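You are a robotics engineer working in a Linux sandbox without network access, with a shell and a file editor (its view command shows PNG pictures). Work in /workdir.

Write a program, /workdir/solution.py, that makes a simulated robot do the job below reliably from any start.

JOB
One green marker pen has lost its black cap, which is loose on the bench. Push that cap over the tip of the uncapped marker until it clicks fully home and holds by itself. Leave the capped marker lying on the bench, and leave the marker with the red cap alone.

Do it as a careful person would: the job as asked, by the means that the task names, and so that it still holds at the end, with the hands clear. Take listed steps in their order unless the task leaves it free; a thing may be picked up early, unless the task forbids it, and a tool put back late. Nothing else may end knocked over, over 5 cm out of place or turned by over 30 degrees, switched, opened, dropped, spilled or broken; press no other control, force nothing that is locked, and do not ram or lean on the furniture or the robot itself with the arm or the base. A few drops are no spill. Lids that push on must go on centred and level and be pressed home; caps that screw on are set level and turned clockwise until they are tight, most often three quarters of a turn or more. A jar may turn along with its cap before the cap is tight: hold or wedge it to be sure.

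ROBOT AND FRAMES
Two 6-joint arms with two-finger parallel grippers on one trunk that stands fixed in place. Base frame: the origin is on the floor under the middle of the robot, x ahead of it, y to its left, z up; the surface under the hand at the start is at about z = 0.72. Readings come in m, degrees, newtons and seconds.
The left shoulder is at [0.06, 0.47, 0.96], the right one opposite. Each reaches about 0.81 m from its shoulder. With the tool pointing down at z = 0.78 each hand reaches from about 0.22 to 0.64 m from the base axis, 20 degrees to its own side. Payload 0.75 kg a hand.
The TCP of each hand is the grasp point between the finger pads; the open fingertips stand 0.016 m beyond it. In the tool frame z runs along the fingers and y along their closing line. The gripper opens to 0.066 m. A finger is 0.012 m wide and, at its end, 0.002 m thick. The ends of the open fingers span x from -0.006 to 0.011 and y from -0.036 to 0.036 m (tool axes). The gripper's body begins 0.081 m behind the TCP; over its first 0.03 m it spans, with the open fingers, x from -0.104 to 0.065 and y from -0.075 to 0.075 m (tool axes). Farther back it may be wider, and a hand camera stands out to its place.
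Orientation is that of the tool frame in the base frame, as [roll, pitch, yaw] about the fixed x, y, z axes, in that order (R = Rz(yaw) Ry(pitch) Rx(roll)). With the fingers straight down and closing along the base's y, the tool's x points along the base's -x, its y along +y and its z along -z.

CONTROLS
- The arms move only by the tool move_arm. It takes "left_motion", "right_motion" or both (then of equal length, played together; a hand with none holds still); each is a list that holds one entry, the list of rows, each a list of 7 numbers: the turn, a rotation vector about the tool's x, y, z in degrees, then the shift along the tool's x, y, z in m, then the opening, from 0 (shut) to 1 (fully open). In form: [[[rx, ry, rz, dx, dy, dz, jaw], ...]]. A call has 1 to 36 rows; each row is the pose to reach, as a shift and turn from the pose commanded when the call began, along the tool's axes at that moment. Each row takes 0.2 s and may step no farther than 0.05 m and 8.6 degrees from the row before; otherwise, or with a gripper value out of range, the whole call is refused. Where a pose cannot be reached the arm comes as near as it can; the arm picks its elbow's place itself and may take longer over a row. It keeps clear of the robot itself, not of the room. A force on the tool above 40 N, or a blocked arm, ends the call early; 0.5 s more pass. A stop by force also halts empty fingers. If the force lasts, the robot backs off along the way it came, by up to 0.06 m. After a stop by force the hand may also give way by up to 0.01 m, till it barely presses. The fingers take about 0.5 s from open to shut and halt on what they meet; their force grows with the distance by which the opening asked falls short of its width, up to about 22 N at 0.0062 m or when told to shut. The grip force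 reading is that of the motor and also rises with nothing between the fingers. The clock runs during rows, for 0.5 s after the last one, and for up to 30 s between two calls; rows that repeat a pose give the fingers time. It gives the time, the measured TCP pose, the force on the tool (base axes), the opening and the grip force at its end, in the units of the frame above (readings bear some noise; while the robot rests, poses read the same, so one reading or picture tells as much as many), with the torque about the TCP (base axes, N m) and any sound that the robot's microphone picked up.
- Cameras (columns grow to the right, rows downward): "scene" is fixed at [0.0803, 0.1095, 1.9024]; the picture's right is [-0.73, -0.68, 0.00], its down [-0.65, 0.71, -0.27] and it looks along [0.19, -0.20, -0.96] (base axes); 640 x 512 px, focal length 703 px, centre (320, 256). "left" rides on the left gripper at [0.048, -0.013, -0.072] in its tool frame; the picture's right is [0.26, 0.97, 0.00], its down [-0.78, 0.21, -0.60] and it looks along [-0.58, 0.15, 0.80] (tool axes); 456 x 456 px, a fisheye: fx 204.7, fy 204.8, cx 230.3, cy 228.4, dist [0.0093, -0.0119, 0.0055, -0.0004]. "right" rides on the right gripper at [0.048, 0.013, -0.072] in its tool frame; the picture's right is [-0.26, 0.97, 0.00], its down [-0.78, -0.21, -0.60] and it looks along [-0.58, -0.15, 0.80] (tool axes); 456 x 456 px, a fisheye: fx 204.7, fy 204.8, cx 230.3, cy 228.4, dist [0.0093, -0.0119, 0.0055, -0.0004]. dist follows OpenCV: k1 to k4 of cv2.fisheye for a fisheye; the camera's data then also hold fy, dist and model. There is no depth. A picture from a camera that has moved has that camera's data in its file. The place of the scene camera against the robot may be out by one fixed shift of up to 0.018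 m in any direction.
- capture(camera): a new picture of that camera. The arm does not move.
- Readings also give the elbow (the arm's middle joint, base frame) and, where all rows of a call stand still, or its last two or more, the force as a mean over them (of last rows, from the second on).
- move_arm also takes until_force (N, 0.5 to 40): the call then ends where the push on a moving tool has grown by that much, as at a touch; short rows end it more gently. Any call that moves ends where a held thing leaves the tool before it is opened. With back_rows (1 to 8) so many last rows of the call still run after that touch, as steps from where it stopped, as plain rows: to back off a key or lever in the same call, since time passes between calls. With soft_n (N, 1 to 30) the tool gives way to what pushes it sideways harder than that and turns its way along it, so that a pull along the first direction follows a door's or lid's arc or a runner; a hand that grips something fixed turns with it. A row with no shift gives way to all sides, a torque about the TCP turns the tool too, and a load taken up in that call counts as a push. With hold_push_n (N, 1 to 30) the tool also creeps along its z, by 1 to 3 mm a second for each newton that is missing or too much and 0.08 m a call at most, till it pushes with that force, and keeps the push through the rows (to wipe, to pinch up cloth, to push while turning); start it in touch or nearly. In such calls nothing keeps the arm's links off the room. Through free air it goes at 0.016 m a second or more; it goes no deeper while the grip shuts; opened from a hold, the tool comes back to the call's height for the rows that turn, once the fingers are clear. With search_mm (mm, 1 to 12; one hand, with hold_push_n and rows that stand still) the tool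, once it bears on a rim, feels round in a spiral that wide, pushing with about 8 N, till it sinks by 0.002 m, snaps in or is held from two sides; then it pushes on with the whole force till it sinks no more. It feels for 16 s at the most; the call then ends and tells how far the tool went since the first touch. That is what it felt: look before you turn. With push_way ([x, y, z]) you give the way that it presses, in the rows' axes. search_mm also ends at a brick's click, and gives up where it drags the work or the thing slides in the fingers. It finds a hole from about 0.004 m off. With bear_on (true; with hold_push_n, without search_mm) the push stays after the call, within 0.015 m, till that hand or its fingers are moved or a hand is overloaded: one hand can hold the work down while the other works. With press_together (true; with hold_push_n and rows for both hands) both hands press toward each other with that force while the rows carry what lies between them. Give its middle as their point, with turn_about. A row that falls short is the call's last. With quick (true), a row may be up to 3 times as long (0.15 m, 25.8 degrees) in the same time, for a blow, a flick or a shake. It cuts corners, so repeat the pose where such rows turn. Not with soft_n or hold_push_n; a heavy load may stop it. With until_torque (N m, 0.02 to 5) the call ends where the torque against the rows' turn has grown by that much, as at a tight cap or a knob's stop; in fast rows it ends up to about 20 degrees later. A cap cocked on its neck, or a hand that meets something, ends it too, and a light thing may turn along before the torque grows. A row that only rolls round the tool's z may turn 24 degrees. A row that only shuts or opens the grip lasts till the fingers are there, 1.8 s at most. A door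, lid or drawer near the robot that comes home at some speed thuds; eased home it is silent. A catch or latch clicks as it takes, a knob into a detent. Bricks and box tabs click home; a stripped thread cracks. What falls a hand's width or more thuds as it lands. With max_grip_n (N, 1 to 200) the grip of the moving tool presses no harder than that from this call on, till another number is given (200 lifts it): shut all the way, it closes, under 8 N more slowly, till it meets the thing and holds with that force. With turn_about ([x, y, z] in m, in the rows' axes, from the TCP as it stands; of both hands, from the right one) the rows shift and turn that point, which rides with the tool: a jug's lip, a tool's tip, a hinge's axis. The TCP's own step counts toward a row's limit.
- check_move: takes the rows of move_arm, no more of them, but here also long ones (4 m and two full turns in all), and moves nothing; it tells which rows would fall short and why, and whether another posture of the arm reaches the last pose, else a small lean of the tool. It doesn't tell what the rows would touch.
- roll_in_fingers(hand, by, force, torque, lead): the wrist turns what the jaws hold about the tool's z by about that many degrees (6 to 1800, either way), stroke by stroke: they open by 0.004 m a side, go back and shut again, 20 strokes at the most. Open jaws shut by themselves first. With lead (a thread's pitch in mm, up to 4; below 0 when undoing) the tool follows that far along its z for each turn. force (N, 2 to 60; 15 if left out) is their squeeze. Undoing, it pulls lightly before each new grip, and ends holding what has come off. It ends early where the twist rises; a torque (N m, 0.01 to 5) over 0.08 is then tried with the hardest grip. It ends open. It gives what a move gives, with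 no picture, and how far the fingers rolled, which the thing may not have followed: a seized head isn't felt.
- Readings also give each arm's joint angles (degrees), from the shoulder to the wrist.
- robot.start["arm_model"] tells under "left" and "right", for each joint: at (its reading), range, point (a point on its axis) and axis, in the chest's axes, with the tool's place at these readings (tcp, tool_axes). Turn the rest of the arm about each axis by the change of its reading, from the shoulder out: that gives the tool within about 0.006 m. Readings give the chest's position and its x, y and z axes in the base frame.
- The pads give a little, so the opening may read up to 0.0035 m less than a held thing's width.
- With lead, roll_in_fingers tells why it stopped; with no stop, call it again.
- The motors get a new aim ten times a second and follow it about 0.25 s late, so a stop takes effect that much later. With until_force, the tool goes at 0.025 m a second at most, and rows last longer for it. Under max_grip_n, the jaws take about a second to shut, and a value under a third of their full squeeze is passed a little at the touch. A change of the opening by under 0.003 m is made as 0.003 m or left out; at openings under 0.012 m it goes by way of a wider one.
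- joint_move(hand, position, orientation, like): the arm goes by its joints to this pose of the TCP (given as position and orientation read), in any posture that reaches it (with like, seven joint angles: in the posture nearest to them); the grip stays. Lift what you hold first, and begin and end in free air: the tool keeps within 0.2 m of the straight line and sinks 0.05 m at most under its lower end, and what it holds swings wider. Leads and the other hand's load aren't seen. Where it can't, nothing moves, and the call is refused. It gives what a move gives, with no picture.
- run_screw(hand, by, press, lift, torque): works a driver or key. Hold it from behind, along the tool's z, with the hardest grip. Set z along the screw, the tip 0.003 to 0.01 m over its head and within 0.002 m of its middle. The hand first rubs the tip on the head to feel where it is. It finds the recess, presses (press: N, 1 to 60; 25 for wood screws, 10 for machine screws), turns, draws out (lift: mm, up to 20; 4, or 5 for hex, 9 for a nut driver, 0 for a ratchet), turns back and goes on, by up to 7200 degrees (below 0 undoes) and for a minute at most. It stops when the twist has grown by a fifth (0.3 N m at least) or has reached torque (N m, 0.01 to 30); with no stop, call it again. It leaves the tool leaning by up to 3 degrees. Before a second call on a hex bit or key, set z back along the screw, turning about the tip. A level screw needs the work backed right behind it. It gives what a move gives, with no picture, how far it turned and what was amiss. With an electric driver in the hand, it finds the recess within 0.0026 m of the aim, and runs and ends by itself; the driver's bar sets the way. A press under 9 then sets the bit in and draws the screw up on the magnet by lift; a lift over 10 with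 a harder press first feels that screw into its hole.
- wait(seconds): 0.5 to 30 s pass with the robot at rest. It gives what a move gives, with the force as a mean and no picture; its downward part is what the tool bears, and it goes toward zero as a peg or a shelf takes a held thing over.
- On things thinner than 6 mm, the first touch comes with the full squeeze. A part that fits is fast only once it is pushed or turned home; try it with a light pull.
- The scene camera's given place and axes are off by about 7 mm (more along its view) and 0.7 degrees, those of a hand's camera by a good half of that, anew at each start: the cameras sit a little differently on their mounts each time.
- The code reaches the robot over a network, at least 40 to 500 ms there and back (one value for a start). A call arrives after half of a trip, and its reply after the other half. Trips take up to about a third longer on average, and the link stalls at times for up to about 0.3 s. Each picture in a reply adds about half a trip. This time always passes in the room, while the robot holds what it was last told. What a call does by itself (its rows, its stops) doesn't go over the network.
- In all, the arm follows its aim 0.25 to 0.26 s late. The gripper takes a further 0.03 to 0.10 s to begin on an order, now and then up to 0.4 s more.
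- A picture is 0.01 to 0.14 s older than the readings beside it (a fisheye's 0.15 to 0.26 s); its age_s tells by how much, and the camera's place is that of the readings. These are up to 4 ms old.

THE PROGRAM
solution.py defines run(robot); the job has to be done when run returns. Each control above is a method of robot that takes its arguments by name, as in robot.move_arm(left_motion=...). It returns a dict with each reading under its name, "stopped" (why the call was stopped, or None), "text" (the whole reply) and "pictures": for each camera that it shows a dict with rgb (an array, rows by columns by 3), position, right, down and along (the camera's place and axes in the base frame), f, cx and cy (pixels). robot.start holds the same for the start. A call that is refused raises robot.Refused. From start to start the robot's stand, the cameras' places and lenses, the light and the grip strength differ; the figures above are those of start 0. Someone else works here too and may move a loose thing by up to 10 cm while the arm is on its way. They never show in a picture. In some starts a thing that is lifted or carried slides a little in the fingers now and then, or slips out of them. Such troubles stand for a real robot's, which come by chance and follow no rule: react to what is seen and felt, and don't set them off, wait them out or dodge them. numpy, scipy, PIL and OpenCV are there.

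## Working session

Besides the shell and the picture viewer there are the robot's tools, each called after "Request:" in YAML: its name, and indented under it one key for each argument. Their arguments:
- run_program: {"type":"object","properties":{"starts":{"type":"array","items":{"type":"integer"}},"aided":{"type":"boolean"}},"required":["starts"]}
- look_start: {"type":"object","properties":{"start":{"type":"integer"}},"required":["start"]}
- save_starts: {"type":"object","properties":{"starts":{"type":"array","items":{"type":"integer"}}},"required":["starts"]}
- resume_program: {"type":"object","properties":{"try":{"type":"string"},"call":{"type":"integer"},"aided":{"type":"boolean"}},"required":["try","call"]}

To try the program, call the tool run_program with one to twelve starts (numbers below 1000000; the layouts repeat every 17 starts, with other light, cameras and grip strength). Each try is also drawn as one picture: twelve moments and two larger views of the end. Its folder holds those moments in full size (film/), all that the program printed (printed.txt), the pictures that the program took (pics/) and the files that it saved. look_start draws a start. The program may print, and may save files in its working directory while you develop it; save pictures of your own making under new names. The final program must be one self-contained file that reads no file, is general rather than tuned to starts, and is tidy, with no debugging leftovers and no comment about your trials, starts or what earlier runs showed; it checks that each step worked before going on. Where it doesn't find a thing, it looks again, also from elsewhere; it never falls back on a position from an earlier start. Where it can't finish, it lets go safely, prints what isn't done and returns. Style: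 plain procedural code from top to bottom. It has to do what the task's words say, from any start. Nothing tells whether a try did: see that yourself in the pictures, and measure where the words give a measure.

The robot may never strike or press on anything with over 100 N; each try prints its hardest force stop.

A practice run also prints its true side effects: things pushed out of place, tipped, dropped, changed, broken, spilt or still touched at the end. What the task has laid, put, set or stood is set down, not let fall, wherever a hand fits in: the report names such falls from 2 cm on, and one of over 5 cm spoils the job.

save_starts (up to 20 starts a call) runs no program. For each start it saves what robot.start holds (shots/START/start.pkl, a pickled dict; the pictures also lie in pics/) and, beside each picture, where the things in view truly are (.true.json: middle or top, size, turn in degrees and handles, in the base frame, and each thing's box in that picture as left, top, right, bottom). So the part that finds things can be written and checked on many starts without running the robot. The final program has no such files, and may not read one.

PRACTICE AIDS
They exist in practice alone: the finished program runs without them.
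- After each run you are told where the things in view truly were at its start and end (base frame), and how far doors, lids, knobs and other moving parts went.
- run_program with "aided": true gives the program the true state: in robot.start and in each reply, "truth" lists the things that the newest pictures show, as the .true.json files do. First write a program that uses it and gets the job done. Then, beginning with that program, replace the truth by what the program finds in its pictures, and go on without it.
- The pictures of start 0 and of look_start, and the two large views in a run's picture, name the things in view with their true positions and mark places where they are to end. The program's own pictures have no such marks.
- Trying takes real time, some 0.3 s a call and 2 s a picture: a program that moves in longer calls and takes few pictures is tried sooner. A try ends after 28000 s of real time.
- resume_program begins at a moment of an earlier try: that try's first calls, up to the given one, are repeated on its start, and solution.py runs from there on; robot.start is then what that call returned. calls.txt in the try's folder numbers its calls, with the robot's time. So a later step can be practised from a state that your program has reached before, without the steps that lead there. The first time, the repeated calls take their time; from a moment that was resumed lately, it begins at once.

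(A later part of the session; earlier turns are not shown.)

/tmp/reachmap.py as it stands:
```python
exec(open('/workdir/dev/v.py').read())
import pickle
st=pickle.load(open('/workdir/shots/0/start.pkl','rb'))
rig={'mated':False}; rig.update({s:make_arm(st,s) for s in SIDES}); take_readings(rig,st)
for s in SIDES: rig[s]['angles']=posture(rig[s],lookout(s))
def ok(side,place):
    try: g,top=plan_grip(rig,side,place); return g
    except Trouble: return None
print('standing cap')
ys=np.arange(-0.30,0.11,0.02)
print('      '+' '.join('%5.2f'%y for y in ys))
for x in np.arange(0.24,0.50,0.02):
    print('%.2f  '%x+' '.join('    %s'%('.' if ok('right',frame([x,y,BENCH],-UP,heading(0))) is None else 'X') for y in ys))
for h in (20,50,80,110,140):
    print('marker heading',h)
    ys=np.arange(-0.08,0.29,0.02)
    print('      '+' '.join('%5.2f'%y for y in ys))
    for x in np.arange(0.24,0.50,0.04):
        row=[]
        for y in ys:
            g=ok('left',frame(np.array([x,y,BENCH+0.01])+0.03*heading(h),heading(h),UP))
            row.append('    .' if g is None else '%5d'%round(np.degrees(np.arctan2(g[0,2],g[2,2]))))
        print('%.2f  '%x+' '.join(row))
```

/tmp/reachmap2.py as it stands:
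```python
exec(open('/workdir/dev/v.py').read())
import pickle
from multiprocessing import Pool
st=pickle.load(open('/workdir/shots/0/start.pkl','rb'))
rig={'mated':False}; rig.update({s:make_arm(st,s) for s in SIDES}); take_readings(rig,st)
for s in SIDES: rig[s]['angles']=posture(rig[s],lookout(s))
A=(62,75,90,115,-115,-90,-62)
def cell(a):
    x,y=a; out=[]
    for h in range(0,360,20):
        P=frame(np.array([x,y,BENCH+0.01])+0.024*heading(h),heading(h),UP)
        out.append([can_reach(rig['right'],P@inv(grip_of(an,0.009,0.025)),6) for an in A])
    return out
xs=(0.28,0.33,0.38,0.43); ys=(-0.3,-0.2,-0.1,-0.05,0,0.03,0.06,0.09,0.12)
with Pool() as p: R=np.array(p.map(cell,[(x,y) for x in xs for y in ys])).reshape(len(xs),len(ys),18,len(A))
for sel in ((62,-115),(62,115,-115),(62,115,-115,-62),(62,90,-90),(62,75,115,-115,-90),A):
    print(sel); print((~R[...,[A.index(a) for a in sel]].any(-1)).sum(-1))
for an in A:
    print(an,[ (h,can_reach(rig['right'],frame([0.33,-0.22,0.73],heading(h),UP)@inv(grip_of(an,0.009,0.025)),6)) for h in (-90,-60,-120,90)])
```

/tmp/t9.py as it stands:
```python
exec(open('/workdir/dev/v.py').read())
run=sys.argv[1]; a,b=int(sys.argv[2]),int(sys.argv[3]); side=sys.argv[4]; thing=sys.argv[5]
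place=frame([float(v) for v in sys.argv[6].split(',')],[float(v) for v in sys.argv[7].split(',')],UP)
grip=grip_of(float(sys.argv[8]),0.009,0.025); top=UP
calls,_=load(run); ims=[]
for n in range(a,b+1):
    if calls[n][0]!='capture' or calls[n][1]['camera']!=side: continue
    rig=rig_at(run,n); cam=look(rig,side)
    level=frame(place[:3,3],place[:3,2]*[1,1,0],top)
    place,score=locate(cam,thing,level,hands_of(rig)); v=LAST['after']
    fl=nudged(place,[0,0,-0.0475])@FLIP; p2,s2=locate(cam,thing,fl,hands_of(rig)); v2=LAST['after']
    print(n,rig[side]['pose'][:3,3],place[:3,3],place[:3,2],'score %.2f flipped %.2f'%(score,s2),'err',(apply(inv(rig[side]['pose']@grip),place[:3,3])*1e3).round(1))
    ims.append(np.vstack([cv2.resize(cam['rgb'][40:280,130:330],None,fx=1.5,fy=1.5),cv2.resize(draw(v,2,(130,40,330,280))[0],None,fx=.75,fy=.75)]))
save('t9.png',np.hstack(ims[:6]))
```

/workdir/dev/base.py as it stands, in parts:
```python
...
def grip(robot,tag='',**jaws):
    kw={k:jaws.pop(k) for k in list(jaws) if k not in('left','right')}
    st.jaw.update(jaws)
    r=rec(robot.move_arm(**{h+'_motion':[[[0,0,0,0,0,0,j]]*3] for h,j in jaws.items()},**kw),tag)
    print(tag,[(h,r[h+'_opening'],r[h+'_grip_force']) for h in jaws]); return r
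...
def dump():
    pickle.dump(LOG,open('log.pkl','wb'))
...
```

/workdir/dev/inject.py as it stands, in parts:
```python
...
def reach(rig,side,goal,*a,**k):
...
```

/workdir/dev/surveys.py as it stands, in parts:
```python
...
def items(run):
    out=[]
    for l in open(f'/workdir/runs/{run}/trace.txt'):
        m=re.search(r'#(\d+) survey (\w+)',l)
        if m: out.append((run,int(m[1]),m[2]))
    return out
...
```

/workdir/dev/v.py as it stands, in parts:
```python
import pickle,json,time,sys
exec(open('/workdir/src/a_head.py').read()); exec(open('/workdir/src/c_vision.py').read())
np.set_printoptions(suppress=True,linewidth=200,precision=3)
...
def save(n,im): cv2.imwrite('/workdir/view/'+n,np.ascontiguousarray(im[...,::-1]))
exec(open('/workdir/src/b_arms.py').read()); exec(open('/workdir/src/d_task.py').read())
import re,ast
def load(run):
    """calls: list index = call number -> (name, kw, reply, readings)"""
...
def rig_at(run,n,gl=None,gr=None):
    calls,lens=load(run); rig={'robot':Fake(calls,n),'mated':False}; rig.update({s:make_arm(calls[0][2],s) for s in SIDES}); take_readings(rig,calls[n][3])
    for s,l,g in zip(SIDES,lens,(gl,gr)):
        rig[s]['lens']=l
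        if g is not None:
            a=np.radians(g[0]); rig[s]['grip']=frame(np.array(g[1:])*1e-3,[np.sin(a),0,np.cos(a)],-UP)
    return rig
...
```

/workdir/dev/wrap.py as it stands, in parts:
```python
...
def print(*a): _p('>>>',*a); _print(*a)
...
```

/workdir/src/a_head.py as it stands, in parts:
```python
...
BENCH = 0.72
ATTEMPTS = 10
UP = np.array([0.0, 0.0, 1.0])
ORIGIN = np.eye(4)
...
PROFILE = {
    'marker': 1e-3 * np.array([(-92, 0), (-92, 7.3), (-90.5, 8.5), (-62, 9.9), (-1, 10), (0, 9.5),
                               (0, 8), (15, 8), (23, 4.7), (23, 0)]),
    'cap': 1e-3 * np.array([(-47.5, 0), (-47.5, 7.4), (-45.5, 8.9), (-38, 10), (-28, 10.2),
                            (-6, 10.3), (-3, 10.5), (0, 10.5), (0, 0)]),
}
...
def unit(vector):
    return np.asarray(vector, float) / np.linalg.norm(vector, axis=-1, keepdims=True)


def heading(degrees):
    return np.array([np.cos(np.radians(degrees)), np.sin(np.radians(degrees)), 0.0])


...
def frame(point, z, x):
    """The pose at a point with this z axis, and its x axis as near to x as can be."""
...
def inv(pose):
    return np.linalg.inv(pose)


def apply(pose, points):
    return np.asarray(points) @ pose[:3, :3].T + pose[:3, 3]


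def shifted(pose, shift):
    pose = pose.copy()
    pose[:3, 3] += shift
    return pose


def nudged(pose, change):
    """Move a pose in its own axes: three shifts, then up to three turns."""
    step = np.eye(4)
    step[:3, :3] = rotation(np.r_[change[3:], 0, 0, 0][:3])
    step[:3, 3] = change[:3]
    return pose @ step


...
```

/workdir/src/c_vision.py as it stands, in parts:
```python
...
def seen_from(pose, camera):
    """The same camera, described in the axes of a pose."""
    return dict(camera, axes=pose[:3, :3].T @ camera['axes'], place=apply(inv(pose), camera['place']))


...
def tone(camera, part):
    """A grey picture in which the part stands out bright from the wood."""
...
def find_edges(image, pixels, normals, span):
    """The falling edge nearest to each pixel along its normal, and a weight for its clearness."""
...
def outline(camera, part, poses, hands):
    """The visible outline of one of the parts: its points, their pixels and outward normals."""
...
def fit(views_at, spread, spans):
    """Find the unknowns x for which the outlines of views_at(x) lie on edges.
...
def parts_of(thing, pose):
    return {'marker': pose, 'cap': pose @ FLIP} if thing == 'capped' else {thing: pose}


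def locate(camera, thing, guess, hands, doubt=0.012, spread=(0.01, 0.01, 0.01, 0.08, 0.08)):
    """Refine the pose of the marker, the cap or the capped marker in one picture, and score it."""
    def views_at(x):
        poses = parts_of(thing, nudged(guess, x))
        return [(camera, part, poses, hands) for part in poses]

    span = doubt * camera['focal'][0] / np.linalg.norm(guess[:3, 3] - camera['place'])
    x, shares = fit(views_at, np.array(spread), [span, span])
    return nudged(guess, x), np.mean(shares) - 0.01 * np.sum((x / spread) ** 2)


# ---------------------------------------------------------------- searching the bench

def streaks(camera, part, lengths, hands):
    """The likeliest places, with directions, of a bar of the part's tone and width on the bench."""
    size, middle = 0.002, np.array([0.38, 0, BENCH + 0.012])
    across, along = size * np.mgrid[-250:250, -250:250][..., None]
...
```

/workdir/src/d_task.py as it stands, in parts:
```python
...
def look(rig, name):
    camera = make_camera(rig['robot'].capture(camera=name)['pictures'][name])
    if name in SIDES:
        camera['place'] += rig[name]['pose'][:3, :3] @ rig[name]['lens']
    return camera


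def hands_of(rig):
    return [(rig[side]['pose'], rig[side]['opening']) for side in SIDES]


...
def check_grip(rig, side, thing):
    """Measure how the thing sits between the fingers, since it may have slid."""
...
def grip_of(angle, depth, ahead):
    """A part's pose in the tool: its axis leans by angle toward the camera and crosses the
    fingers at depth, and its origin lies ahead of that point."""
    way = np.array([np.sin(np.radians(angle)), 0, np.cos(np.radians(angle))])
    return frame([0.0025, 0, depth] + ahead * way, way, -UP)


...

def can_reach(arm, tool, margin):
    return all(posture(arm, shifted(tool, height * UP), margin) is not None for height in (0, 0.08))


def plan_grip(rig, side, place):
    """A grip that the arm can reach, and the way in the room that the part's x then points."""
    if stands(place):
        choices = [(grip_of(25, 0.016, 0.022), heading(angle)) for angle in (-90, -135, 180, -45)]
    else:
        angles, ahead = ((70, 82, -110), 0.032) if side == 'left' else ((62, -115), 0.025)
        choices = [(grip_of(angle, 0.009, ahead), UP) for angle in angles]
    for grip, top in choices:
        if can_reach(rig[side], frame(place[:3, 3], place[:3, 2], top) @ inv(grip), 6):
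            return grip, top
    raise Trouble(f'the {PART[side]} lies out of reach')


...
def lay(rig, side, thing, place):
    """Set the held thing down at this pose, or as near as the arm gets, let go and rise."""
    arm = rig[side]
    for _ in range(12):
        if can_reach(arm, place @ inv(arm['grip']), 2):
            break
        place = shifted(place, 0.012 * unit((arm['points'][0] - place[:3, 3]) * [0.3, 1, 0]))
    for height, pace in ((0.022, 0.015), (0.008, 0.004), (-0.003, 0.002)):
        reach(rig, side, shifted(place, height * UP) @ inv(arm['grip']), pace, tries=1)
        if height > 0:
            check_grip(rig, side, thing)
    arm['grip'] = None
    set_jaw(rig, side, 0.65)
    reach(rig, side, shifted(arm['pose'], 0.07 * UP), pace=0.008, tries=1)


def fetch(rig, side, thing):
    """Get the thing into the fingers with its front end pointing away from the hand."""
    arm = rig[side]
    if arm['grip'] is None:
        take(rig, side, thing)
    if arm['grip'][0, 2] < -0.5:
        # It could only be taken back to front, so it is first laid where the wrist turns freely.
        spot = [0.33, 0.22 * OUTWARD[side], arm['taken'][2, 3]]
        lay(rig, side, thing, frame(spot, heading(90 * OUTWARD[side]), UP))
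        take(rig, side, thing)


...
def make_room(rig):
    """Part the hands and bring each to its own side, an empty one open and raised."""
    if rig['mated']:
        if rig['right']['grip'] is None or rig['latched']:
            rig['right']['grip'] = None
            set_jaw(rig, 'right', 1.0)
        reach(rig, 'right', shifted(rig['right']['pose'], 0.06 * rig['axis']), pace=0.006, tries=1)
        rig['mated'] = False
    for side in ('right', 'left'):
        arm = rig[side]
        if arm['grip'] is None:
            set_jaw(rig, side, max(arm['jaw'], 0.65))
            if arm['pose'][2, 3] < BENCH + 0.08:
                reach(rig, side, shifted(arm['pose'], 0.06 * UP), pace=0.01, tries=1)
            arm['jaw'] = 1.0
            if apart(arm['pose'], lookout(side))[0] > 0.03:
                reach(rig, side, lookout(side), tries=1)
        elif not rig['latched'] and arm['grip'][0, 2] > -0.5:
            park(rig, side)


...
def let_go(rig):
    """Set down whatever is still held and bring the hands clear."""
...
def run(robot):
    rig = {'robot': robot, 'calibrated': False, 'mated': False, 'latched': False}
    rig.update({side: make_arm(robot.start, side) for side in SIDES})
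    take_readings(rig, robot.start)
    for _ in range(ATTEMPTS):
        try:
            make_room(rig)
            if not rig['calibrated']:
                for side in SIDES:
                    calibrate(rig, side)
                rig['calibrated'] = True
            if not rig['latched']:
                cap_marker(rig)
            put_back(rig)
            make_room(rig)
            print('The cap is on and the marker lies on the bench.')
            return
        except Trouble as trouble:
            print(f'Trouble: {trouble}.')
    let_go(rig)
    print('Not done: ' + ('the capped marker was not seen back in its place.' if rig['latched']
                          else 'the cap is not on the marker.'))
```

View /workdir/view/t9.png

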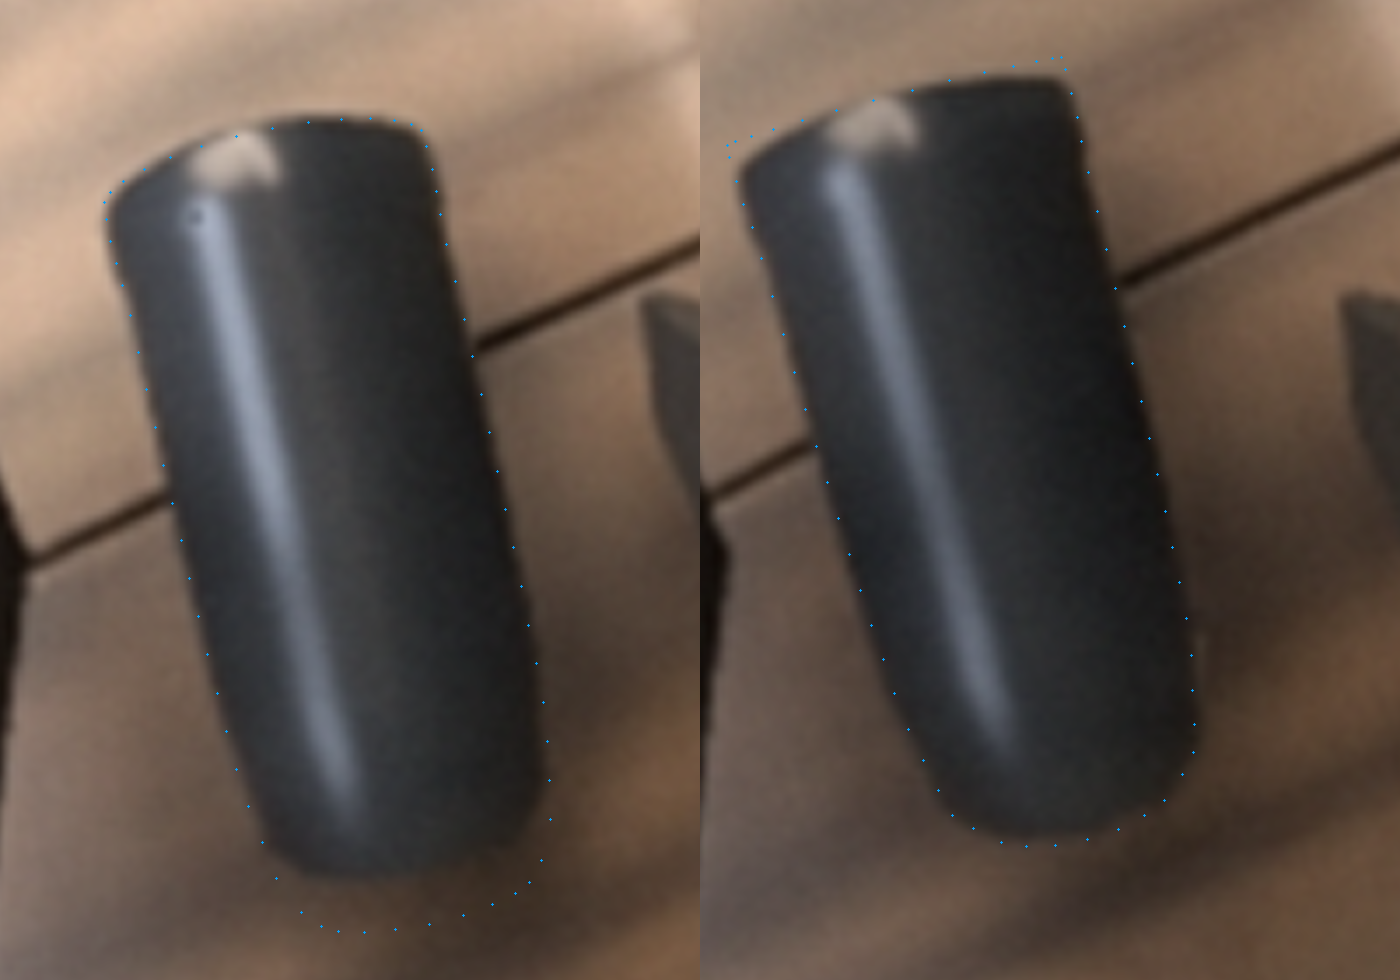

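```bash
cd /workdir && cat > dev/capshape.py <<'EOF'
exec(open('dev/v.py').read())
import glob,os
from multiprocessing import Pool
def views():
    V=[]
    for d in sorted(glob.glob('runs/019*')+glob.glob('runs/020*')):
        run=os.path.basename(d); L=open(d+'/trace.txt').read()
        if 'take right' not in L: continue
        calls,_=load(run)
        for m in re.finditer(r'#(\d+) take right (\[.*?\]) (\[.*?\])',L):
            n,p,w=int(m[1]),np.array(eval(m[2])),np.array(eval(m[3])); kind='standing' if w[2]<-0.7 else 'lying'
            if kind=='standing' and run[-1] not in '0357': continue
            k=n-3; got=0
            while got<3:
                k-=1
                if calls[k][0]=='capture':
                    if calls[k][1]['camera']!='right' or calls[k-1][0]=='capture': break
                    rig=rig_at(run,k); V.append((kind,'cap',look(rig,'right'),frame(p,w,UP if kind=='lying' else heading(0)),hands_of(rig))); got+=1
        ms=re.findall(r'#(\d+) check_grip capped ang (\d+) at (\[.*?\])',L)
        if ms:
            m=ms[0]; rig=rig_at(run,int(m[0]),(float(m[1]),*eval(m[2])))
            V.append(('capped','capped',seen_from(rig['left']['pose'],look(rig,'left')),rig['left']['grip'],[(ORIGIN,rig['left']['opening'])]))
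        m=re.findall(r'#(\d+) check_grip cap ang (\d+) at (\[.*?\])',L)[-1]; rig=rig_at(run,int(m[0]),None,(float(m[1]),*eval(m[2])))
        V.append(('held' if float(m[1])<40 else 'heldflat','cap',seen_from(rig['right']['pose'],look(rig,'right')),rig['right']['grip'],[(ORIGIN,rig['right']['opening'])]))
    return V
if not os.path.exists('/tmp/V2.pkl'): pickle.dump(views(),open('/tmp/V2.pkl','wb'))
V=pickle.load(open('/tmp/V2.pkl','rb'))
BASE=PROFILE['cap'].copy()
def trial(prof):
    cv2.setNumThreads(1)
    PROFILE['cap']=prof; S={}; T={}; R={}
    for kind,thing,c,g,H in V:
        best=None
        for t in (0,-0.08,0.08):
            p,s=locate(c,thing,nudged(g,[0,0,0,0,t]),H,0.008)
            if best is None or s>best[0]: best=(s,p,LAST['after'])
        s,p,after=best; S.setdefault(kind,[]).append(s); T.setdefault(kind,[]).append(np.degrees(np.arcsin(p[2,2])) if kind=='lying' else np.degrees(np.arctan2(p[0,2],p[2,2])))
        v=after[-1]; pts,px,nr=outline(*v); e,wt=find_edges(tone(c,v[1]),px,nr,2)
        k=np.linalg.norm(apply(v[2][v[1]],pts)-c['place'],axis=1)/c['focal'][0]*1e3
        R.setdefault(kind,[]).append(np.c_[pts[:,2]*1e3,((e-px)*nr).sum(1)*k][wt>0.6])
    return S,T,R
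def show(name,S,T,R):
    print(name,' | '.join('%s(%d) %.3f'%(k,len(v),np.mean(v)) for k,v in S.items()),'| tilts',' '.join('%s %.1f+-%.1f'%(k,np.mean(T[k]),np.std(T[k])) for k in T if k!='standing'))
if __name__=='__main__':
    Ls=(47.5,46.5,45.5,44.5,43.5,42.5); P=[]
    for L in Ls:
        p=BASE.copy(); p[:4,0]+=(47.5-L)*1e-3; P.append(p)
    with Pool() as pool:
        for L,o in zip(Ls,pool.imap(trial,P)): show(L,*o)
EOF
time python dev/capshape.py
```

```text
47.5 standing(18) 0.893 | lying(12) 0.686 | capped(16) 0.701 | heldflat(5) 0.729 | held(13) 0.893 | tilts lying 5.2+-4.1 capped 70.8+-6.7 heldflat 58.7+-4.5 held 29.6+-1.5
46.5 standing(18) 0.899 | lying(12) 0.709 | capped(16) 0.704 | heldflat(5) 0.706 | held(13) 0.871 | tilts lying 3.0+-3.8 capped 71.1+-6.6 heldflat 61.3+-5.9 held 30.6+-1.7
45.5 standing(18) 0.887 | lying(12) 0.779 | capped(16) 0.718 | heldflat(5) 0.742 | held(13) 0.794 | tilts lying 2.2+-3.6 capped 70.2+-6.2 heldflat 60.7+-4.1 held 30.6+-1.5
44.5 standing(18) 0.857 | lying(12) 0.803 | capped(16) 0.710 | heldflat(5) 0.787 | held(13) 0.715 | tilts lying 1.2+-2.8 capped 70.3+-6.4 heldflat 60.1+-4.0 held 30.4+-1.9
43.5 standing(18) 0.817 | lying(12) 0.804 | capped(16) 0.695 | heldflat(5) 0.807 | held(13) 0.692 | tilts lying 1.0+-2.8 capped 70.2+-6.5 heldflat 59.6+-4.0 held 30.4+-3.7
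42.5 standing(18) 0.776 | lying(12) 0.750 | capped(16) 0.671 | heldflat(5) 0.800 | held(13) 0.677 | tilts lying -0.4+-2.9 capped 70.1+-6.5 heldflat 58.0+-4.8 held 30.1+-2.6
real	0m32.980s
user	0m51.882s
sys	0m8.540s
```

```bash
cd /workdir && cat > /tmp/opt.py <<'EOF'
__name__='x'; exec(open('/workdir/dev/capshape.py').read()); __name__='__main__'
def prof(q):
    L,re,c,r1,r2,r3,rm,cm=q
    return 1e-3*np.array([(-L,0),(-L,re),(-L+c,r1),(-L+9,r2),(-24,r3),(-6,10.3),(-3,10.5),(-cm,10.5),(0,rm),(0,0)])
def val(q):
    S,T,R=trial(prof(q)); return np.mean([np.mean(v) for v in S.values()]),S,T,R
val.__module__='__main__'; trial.__module__='__main__'
q=np.array([44.5,8.2,1.5,9.3,10,10.2,10.2,0.5]); st=np.array([0.8,0.6,0.6,0.3,0.2,0.15,0.4,0.3])
with Pool(2) as pool:
    best=val(q); show(q,*best[1:])
    for it in range(3):
        for i in range(len(q)):
            c=[q+s*st[i]*np.eye(len(q))[i] for s in (-1,1)]
            for qq,o in zip(c,pool.map(val,c)):
                if o[0]>best[0]: best,q=o,qq
        show(q,*best[1:]); sys.stdout.flush(); st*=0.7
for kind,r in best[3].items():
    r=np.vstack(r); L=q[0]; bins=[-L-.1,-L+.1,-L+3,-L+9,-30,-24,-18,-12,-6,-3,-1.1,0.1]
    print('%-9s'%kind,' '.join('%5.2f'%np.median(r[(r[:,0]>a)&(r[:,0]<=b),1]) if ((r[:,0]>a)&(r[:,0]<=b)).sum()>8 else '    .' for a,b in zip(bins,bins[1:])))
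EOF
time python /tmp/opt.py
```

```text
[44.5  8.2  1.5  9.3 10.  10.2 10.2  0.5] standing(18) 0.843 | lying(12) 0.779 | capped(16) 0.707 | heldflat(5) 0.773 | held(13) 0.678 | tilts lying 4.0+-3.1 capped 70.1+-6.8 heldflat 62.7+-3.6 held 29.5+-1.8
[45.3   7.6   2.1   9.   10.   10.05  9.8   0.2 ] standing(18) 0.878 | lying(12) 0.787 | capped(16) 0.729 | heldflat(5) 0.760 | held(13) 0.763 | tilts lying 3.4+-3.8 capped 70.7+-6.5 heldflat 60.6+-4.8 held 30.0+-1.0
[45.86   7.18   2.1    9.    10.    10.155  9.8    0.2  ] standing(18) 0.884 | lying(12) 0.774 | capped(16) 0.727 | heldflat(5) 0.764 | held(13) 0.800 | tilts lying 2.6+-4.1 capped 70.3+-6.6 heldflat 60.3+-5.6 held 31.4+-1.6
[46.252  7.474  2.1    9.    10.098 10.155  9.8    0.2  ] standing(18) 0.892 | lying(12) 0.748 | capped(16) 0.718 | heldflat(5) 0.755 | held(13) 0.851 | tilts lying 3.3+-3.9 capped 70.3+-6.7 heldflat 60.9+-5.9 held 30.4+-1.5
standing   0.05 -0.08 -0.07 -0.02  0.08  0.02 -0.04 -0.04  0.00 -0.02 -0.00
lying     -0.15  0.10  0.03  0.08  0.14  0.17  0.13  0.10  0.22  0.14 -0.05
capped    -0.06  0.22 -0.10 -0.12 -0.06 -0.16 -0.14 -0.18 -0.28  0.11  0.19
heldflat  -0.04  0.01  0.07     .     .     . -0.09  0.13  0.20  0.03 -0.03
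held       0.05 -0.10  0.04     .     .     . -0.01 -0.18 -0.21 -0.16  0.00
real	3m57.436s
user	6m38.413s
sys	0m55.749s
```

```bash
cd /workdir && cat > /tmp/z.py <<'EOF'
__name__='x'; exec(open('/workdir/dev/capshape.py').read())
def prof(L,re,c,r1):
    return 1e-3*np.array([(-L,0),(-L,re),(-L+c,r1),(-L+9,10),(-24,10.2),(-6,10.3),(-3,10.5),(0,10.5),(0,0)])
PROFILE['cap']=prof(44.5,7.4,2,8.9)
ims=[]
pick=[v for v in V if v[0]=='held'][:3]+[v for v in V if v[0]=='lying'][::3][:3]+[v for v in V if v[0]=='capped'][:1]+[v for v in V if v[0]=='standing'][:1]
for kind,thing,c,g,H in pick:
    p,s=locate(c,thing,g,H,0.008); v=LAST['after'][-1]; px=outline(*v)[1]; m=((px.max(0)+px.min(0))/2).astype(int)
    cc=dict(c,rgb=(255*(c['rgb']/255.)**0.6).astype(np.uint8))
    im=cv2.resize(cc['rgb'],None,fx=4,fy=4,interpolation=cv2.INTER_CUBIC)
    for q in px: cv2.circle(im,tuple(map(int,(q+0.5)*4)),2,(255,0,0),-1)
    ims.append(im[(m[1]-70)*4:(m[1]+70)*4,(m[0]-45)*4:(m[0]+45)*4]); print(kind,round(s,2))
save('t9.png',np.vstack([np.hstack(ims[:4]),np.hstack(ims[4:])]))
EOF
python /tmp/z.py
```

```text
held 0.61
held 0.71
held 0.7
lying 0.85
lying 0.94
lying 0.66
capped 0.75
standing 0.82
```

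View /workdir/view/t9.png

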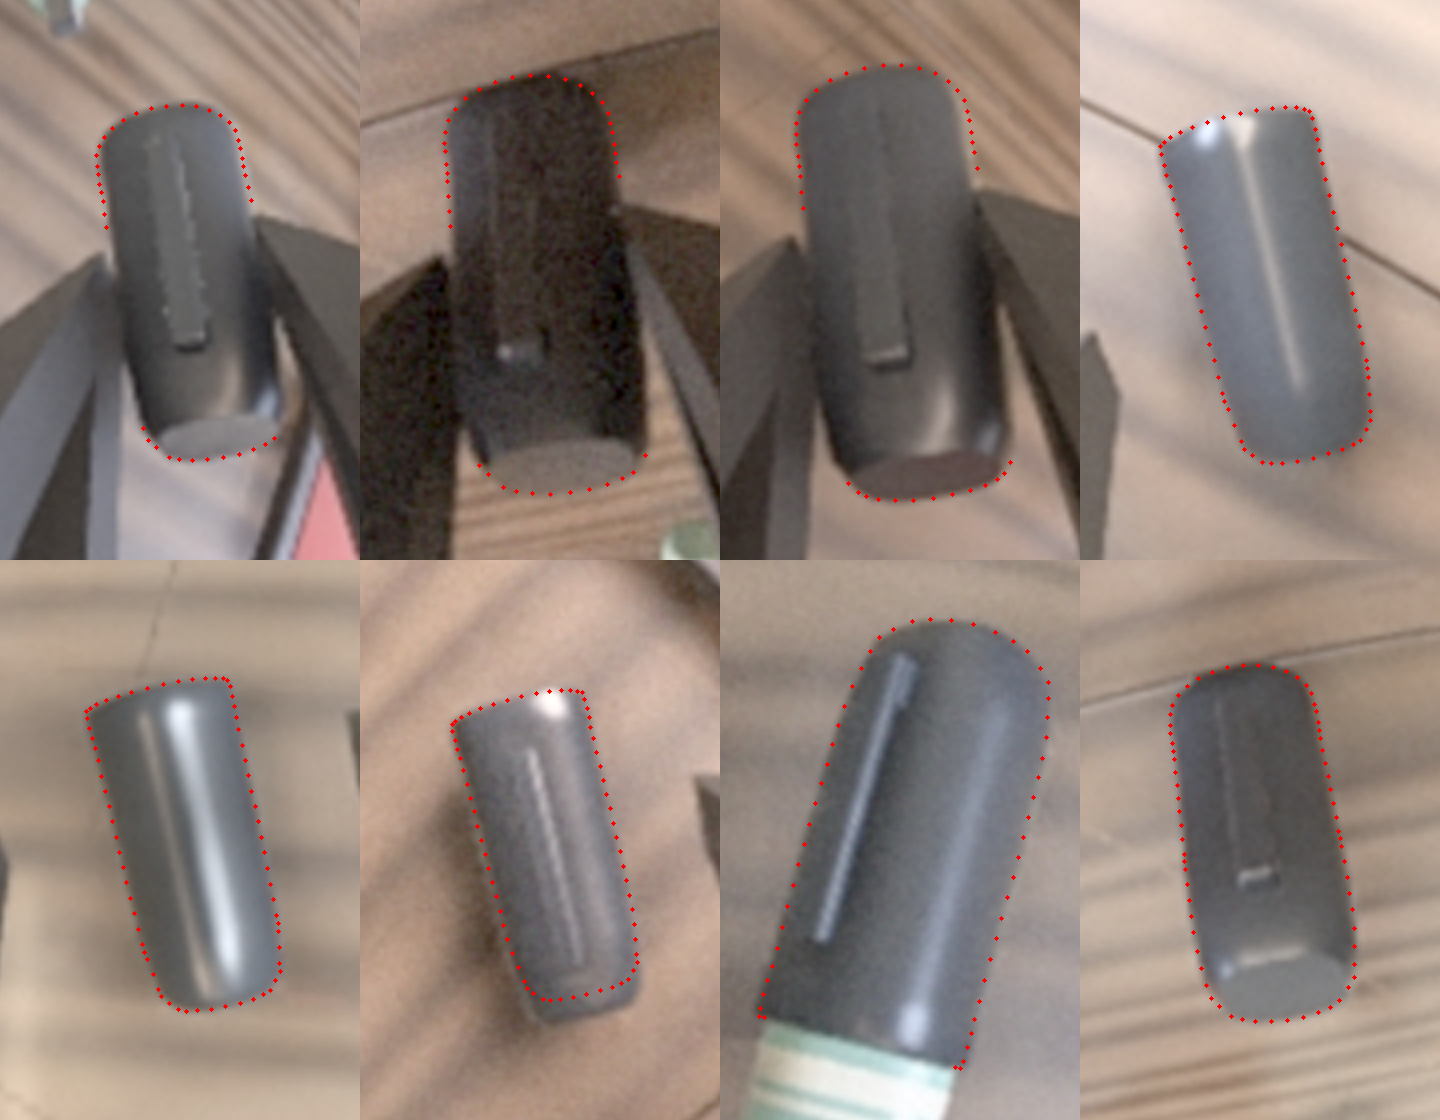

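```bash
cd /workdir && cp -r src dev/src_v2 && python - <<'EOF'
import re
p='/workdir/src/c_vision.py'; s=open(p).read()
old=s[s.index("    def views_at(x):\n        poses = parts_of(thing, nudged(guess, x))"):s.index("# ---------------------------------------------------------------- searching")]
new='''    def views_at(x):
        poses = parts_of(thing, nudged(guess, x[:5]))
        if 'cap' in poses:
            # The cap's clip widens its outline more or less, as the cap happens to be rolled.
            poses['cap'] = poses['cap'] @ np.diag([1.02 + x[5], 1.02 + x[5], 1, 1])
        return [(camera, part, poses, hands) for part in poses]

    span = doubt * camera['focal'][0] / np.linalg.norm(guess[:3, 3] - camera['place'])
    spread = np.r_[spread, 0.03]
    x, shares = fit(views_at, spread, [span, span])
    return nudged(guess, x[:5]), np.mean(shares) - 0.01 * np.sum((x / spread) ** 2)


'''
open(p,'w').write(s.replace(old,new))
EOF
cat > /tmp/one.py <<'EOF'
__name__='x'; exec(open('/workdir/dev/capshape.py').read())
show('now',*trial(BASE))
EOF
python /tmp/one.py; python /tmp/t9.py 020_start9 32 42 right cap 0.331,-0.205,0.735 -0.2,-1,0.1 62; cat dev/lying.py | head -40
```

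```text
now standing(18) 0.897 | lying(12) 0.825 | capped(16) 0.726 | heldflat(5) 0.826 | held(13) 0.894 | tilts lying 2.6+-1.6 capped 70.5+-5.7 heldflat 59.6+-3.5 held 30.5+-1.8
33 [ 0.338 -0.173  0.779] [ 0.331 -0.204  0.729] [-0.179 -0.984  0.022] score 0.88 flipped 0.57 err [-45.5   1.3  -2.6]
35 [ 0.336 -0.173  0.752] [ 0.33  -0.205  0.729] [-0.182 -0.983  0.029] score 0.85 flipped 0.53 err [-15.5   0.7   1.3]
37 [ 0.336 -0.174  0.738] [ 0.329 -0.204  0.73 ] [-0.181 -0.983  0.023] score 0.81 flipped 0.51 err [-5.4  1.  -2.3]
39 [ 0.334 -0.172  0.739] [ 0.329 -0.204  0.731] [-0.184 -0.982  0.039] score 0.83 flipped 0.53 err [ 0.3 -2.   1.4]
41 [ 0.334 -0.174  0.739] [ 0.33  -0.204  0.731] [-0.185 -0.982  0.047] score 0.79 flipped 0.49 err [-6.2 -1.8 -3.1]
exec(open('/workdir/dev/surveys.py').read().split("if __name__")[0])
T={'019_start0':([0.311,-0.179,0.731],-50,(27,30,33,36,38,40,42)),'019_start2':([0.436,-0.165,0.73],-21,(49,52,59,62,71,83,86)),'019_start6':([0.366,-0.028,0.731],103,(53,56,59,62,64,66,68))}
def cases():
    out=[]
    for run,(m,h,ns) in T.items():
        calls,_=load(run)
        for n in ns:
            while calls[n][0]!='capture' or calls[n][1]['camera']!='right': n+=1
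            rig=rig_at(run,n); out.append((run,n,look(rig,'right'),hands_of(rig),np.array(m),h))
    return out
def judge(case):
    run,n,c,H,m,h=case
    p,s=locate(c,'cap',frame(m+0.024*heading(h),heading(h),UP),H,0.025)
    mid=apply(p,-0.024*UP); sight=c['place']-mid; mid=mid+sight*(0.732-mid[2])/sight[2]; w=unit(p[:3,2]*[1,1,0])
    r=[locate(c,'cap',g,H,0.025)[1] for g in (frame(mid+0.024*w,w,UP),frame(mid-0.024*w,-w,UP),frame(mid+sight*0.012/sight[2]-0.024*UP,-UP,w))]
    return r
```

```bash
cd /workdir && python - <<'EOF'
p='/workdir/src/d_task.py'; s=open(p).read()
def rep(a,b):
    global s
    assert s.count(a)==1,(s.count(a),a); s=s.replace(a,b)
rep('''def can_reach(arm, tool, margin):''','''def points_ahead(grip):
    return grip[2, 2] > 0.17


def can_reach(arm, tool, margin):''')
rep('''        angles, ahead = ((70, 82, -110), 0.032) if side == 'left' else ((62, -115), 0.025)
        choices = [(grip_of(angle, 0.009, ahead), UP) for angle in angles]
''','''        best, ahead = (70, 0.032) if side == 'left' else (62, 0.025)
        choices = [(grip_of(angle, 0.009, ahead), UP) for angle in (best, 90, -90, -110)]
''')
rep('''    for _ in range(12):
        if can_reach(arm, place @ inv(arm['grip']), 2):
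            break
        place = shifted(place, 0.012 * unit((arm['points'][0] - place[:3, 3]) * [0.3, 1, 0]))
    for height, pace in ((0.022, 0.015), (0.008, 0.004), (-0.003, 0.002)):
        reach(rig, side, shifted(place, height * UP) @ inv(arm['grip']), pace, tries=1)
        if height > 0:
            check_grip(rig, side, thing)
    arm['grip'] = None
''','''    for height, pace in ((0.022, 0.015), (0.008, 0.004), (-0.003, 0.002)):
        for _ in range(12):
            tool = shifted(place, height * UP) @ inv(arm['grip'])
            if can_reach(arm, tool, 3):
                break
            place = shifted(place, 0.012 * unit((arm['points'][0] - place[:3, 3]) * [0.3, 1, 0]))
        reach(rig, side, tool, pace, tries=1)
        if height > 0:
            check_grip(rig, side, thing)
    # The hand stops pressing before it opens, so that the fingertips do not scrape the bench.
    pressed = max(arm['pose'][2, 3] - tool[2, 3], 0)
    reach(rig, side, shifted(arm['pose'], (pressed + 0.001) * UP), pace=0.003, tries=1)
    arm['grip'] = None
''')
rep('''    if arm['grip'][0, 2] < -0.5:
        # It could only be taken back to front, so it is first laid where the wrist turns freely.
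''','''    if not points_ahead(arm['grip']):
        # From an awkward grip it is first laid where the wrist turns freely, and taken anew.
''')
rep("elif not rig['latched'] and arm['grip'][0, 2] > -0.5:","elif not rig['latched'] and points_ahead(arm['grip']):")
rep('''    for _ in range(ATTEMPTS):
        try:
            make_room(rig)
''','''    for attempt in range(1, ATTEMPTS + 1):
        try:
            make_room(rig)
''')
rep('''            print(f'Trouble: {trouble}.')
    let_go(rig)
''','''            print(f'Trouble: {trouble}.')
        if attempt % 3 == 0:
            let_go(rig)
''')
open(p,'w').write(s)
p='/workdir/src/a_head.py'; s=open(p).read()
rep('ATTEMPTS = 10\n','# After every third attempt all is set down, and the next begins with fresh grips.\nATTEMPTS = 9\n')
open(p,'w').write(s)
EOF
sed -i 's/^A=.*/A=(62,90,-90,-110)/; s/^for sel in .*/for sel in (A,):/' /tmp/reachmap2.py; python /tmp/reachmap2.py; python /tmp/reachmap.py | sed -n 16,70p
```

```text
(62, 90, -90, -110)
[[ 0  0  0  0  0  0  0  6 10]
 [ 0  0  0  0  0  0  6 10 15]
 [ 0  0  0  0  0  6 10 16 18]
 [ 0  0  0  0  5  9 15 18 18]]
62 [(-90, True), (-60, True), (-120, True), (90, True)]
90 [(-90, True), (-60, True), (-120, True), (90, True)]
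-90 [(-90, True), (-60, True), (-120, True), (90, True)]
-110 [(-90, True), (-60, True), (-120, False), (90, True)]
marker heading 20
      -0.08 -0.06 -0.04 -0.02  0.00  0.02  0.04  0.06  0.08  0.10  0.12  0.14  0.16  0.18  0.20  0.22  0.24  0.26  0.28
0.24     90    70    70    70    70    70    70    70    70    70    70    70    70    70    70    70    70    70    70
0.28      .    90    70    70    70    70    70    70    70    70    70    70    70    70    70    70    70    70    70
0.32      .     .    70    70    70    70    70    70    70    70    70    70    70    70    70    70    70    70    70
0.36      .     .     .    70    70    70    70    70    70    70    70    70    70    70    70    70    70    70    70
0.40      .     .     .     .    70    70    70    70    70    70    70    70    70    70    70    70    70    70    70
0.44      .     .     .     .     .    70    70    70    70    70    70    70    70    70    70    70    70    70    70
0.48      .     .     .     .     .     .     .    70    70    70    70    70    70    70    70    70    70    70    70
marker heading 50
      -0.08 -0.06 -0.04 -0.02  0.00  0.02  0.04  0.06  0.08  0.10  0.12  0.14  0.16  0.18  0.20  0.22  0.24  0.26  0.28
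0.24    -90    90    90    70    70    70    70    70    70    70    70    70    70    70    70    70    70    70    70
0.28   -110    90    90    90    70    70    70    70    70    70    70    70    70    70    70    70    70    70    70
0.32      .  -110    90    90    70    70    70    70    70    70    70    70    70    70    70    70    70    70    70
0.36      .     .  -110    90    90    70    70    70    70    70    70    70    70    70    70    70    70    70    70
0.40      .     .     .     .  -110    90    70    70    70    70    70    70    70    70    70    70    70    70    70
0.44      .     .     .     .     .     .    90    70    70    70    70    70    70    70    70    70    70    70    70
0.48      .     .     .     .     .     .     .     .    90    70    70    70    70    70    70    70    70    70    70
marker heading 80
      -0.08 -0.06 -0.04 -0.02  0.00  0.02  0.04  0.06  0.08  0.10  0.12  0.14  0.16  0.18  0.20  0.22  0.24  0.26  0.28
0.24    -90    90    90    90    70    70    70    70    70    70    70    70    70    70    70    70    70    70    70
0.28   -110    90    90    90    90    70    70    70    70    70    70    70    70    70    70    70    70    70    70
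0.32   -110  -110    90    90    90    90    70    70    70    70    70    70    70    70    70    70    70    70    70
0.36   -110  -110  -110    90    90    90    90    70    70    70    70    70    70    70    70    70    70    70    70
0.40      .     .  -110  -110  -110    90    90    90    70    70    70    70    70    70    70    70    70    70    70
0.44      .     .     .     .  -110  -110    90    90    90    90    70    70    70    70    70    70    70    70    70
0.48      .     .     .     .     .     .  -110  -110    90    90    90    70    70    70    70    70    70    70    70
marker heading 110
      -0.08 -0.06 -0.04 -0.02  0.00  0.02  0.04  0.06  0.08  0.10  0.12  0.14  0.16  0.18  0.20  0.22  0.24  0.26  0.28
0.24      .    90    90    90    90    70    70    70    70    70    70    70    70    70    70    70    70    70    70
0.28      .    90    90    90    90    90    70    70    70    70    70    70    70    70    70    70    70    70    70
0.32      .     .    90    90    90    90    90    70    70    70    70    70    70    70    70    70    70    70    70
0.36   -110  -110  -110   -90    90    90    90    90    70    70    70    70    70    70    70    70    70    70    70
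0.40      .  -110  -110  -110  -110    90    90    90    90    70    70    70    70    70    70    70    70    70    70
0.44      .     .  -110  -110  -110  -110    90    90    90    90    90    70    70    70    70    70    70    70    70
0.48      .     .     .     .  -110  -110  -110  -110    90    90    90    90    90    90    70    70    70    70    70
marker heading 140
      -0.08 -0.06 -0.04 -0.02  0.00  0.02  0.04  0.06  0.08  0.10  0.12  0.14  0.16  0.18  0.20  0.22  0.24  0.26  0.28
0.24    -90    90    90    90    70    70    70    70    70    70    70    70    70    70    70    70    70    70    70
0.28   -110    90    90    90    90    70    70    70    70    70    70    70    70    70    70    70    70    70    70
0.32   -110  -110    90    90    90    90    90    70    70    70    70    70    70    70    70    70    70    70    70
0.36   -110  -110  -110   -90    90    90    90    90    70    70    70    70    70    70    70    70    70    70    70
0.40      .  -110  -110  -110  -110    90    90    90    90    90    70    70    70    70    70    70    70    70    70
0.44      .     .  -110  -110  -110  -110    90    90    90    90    90    90    70    70    70    70    70    70    70
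0.48      .     .     .     .  -110     .     .     .    90    90    90    90    90    90    90    70    70    70    70
```

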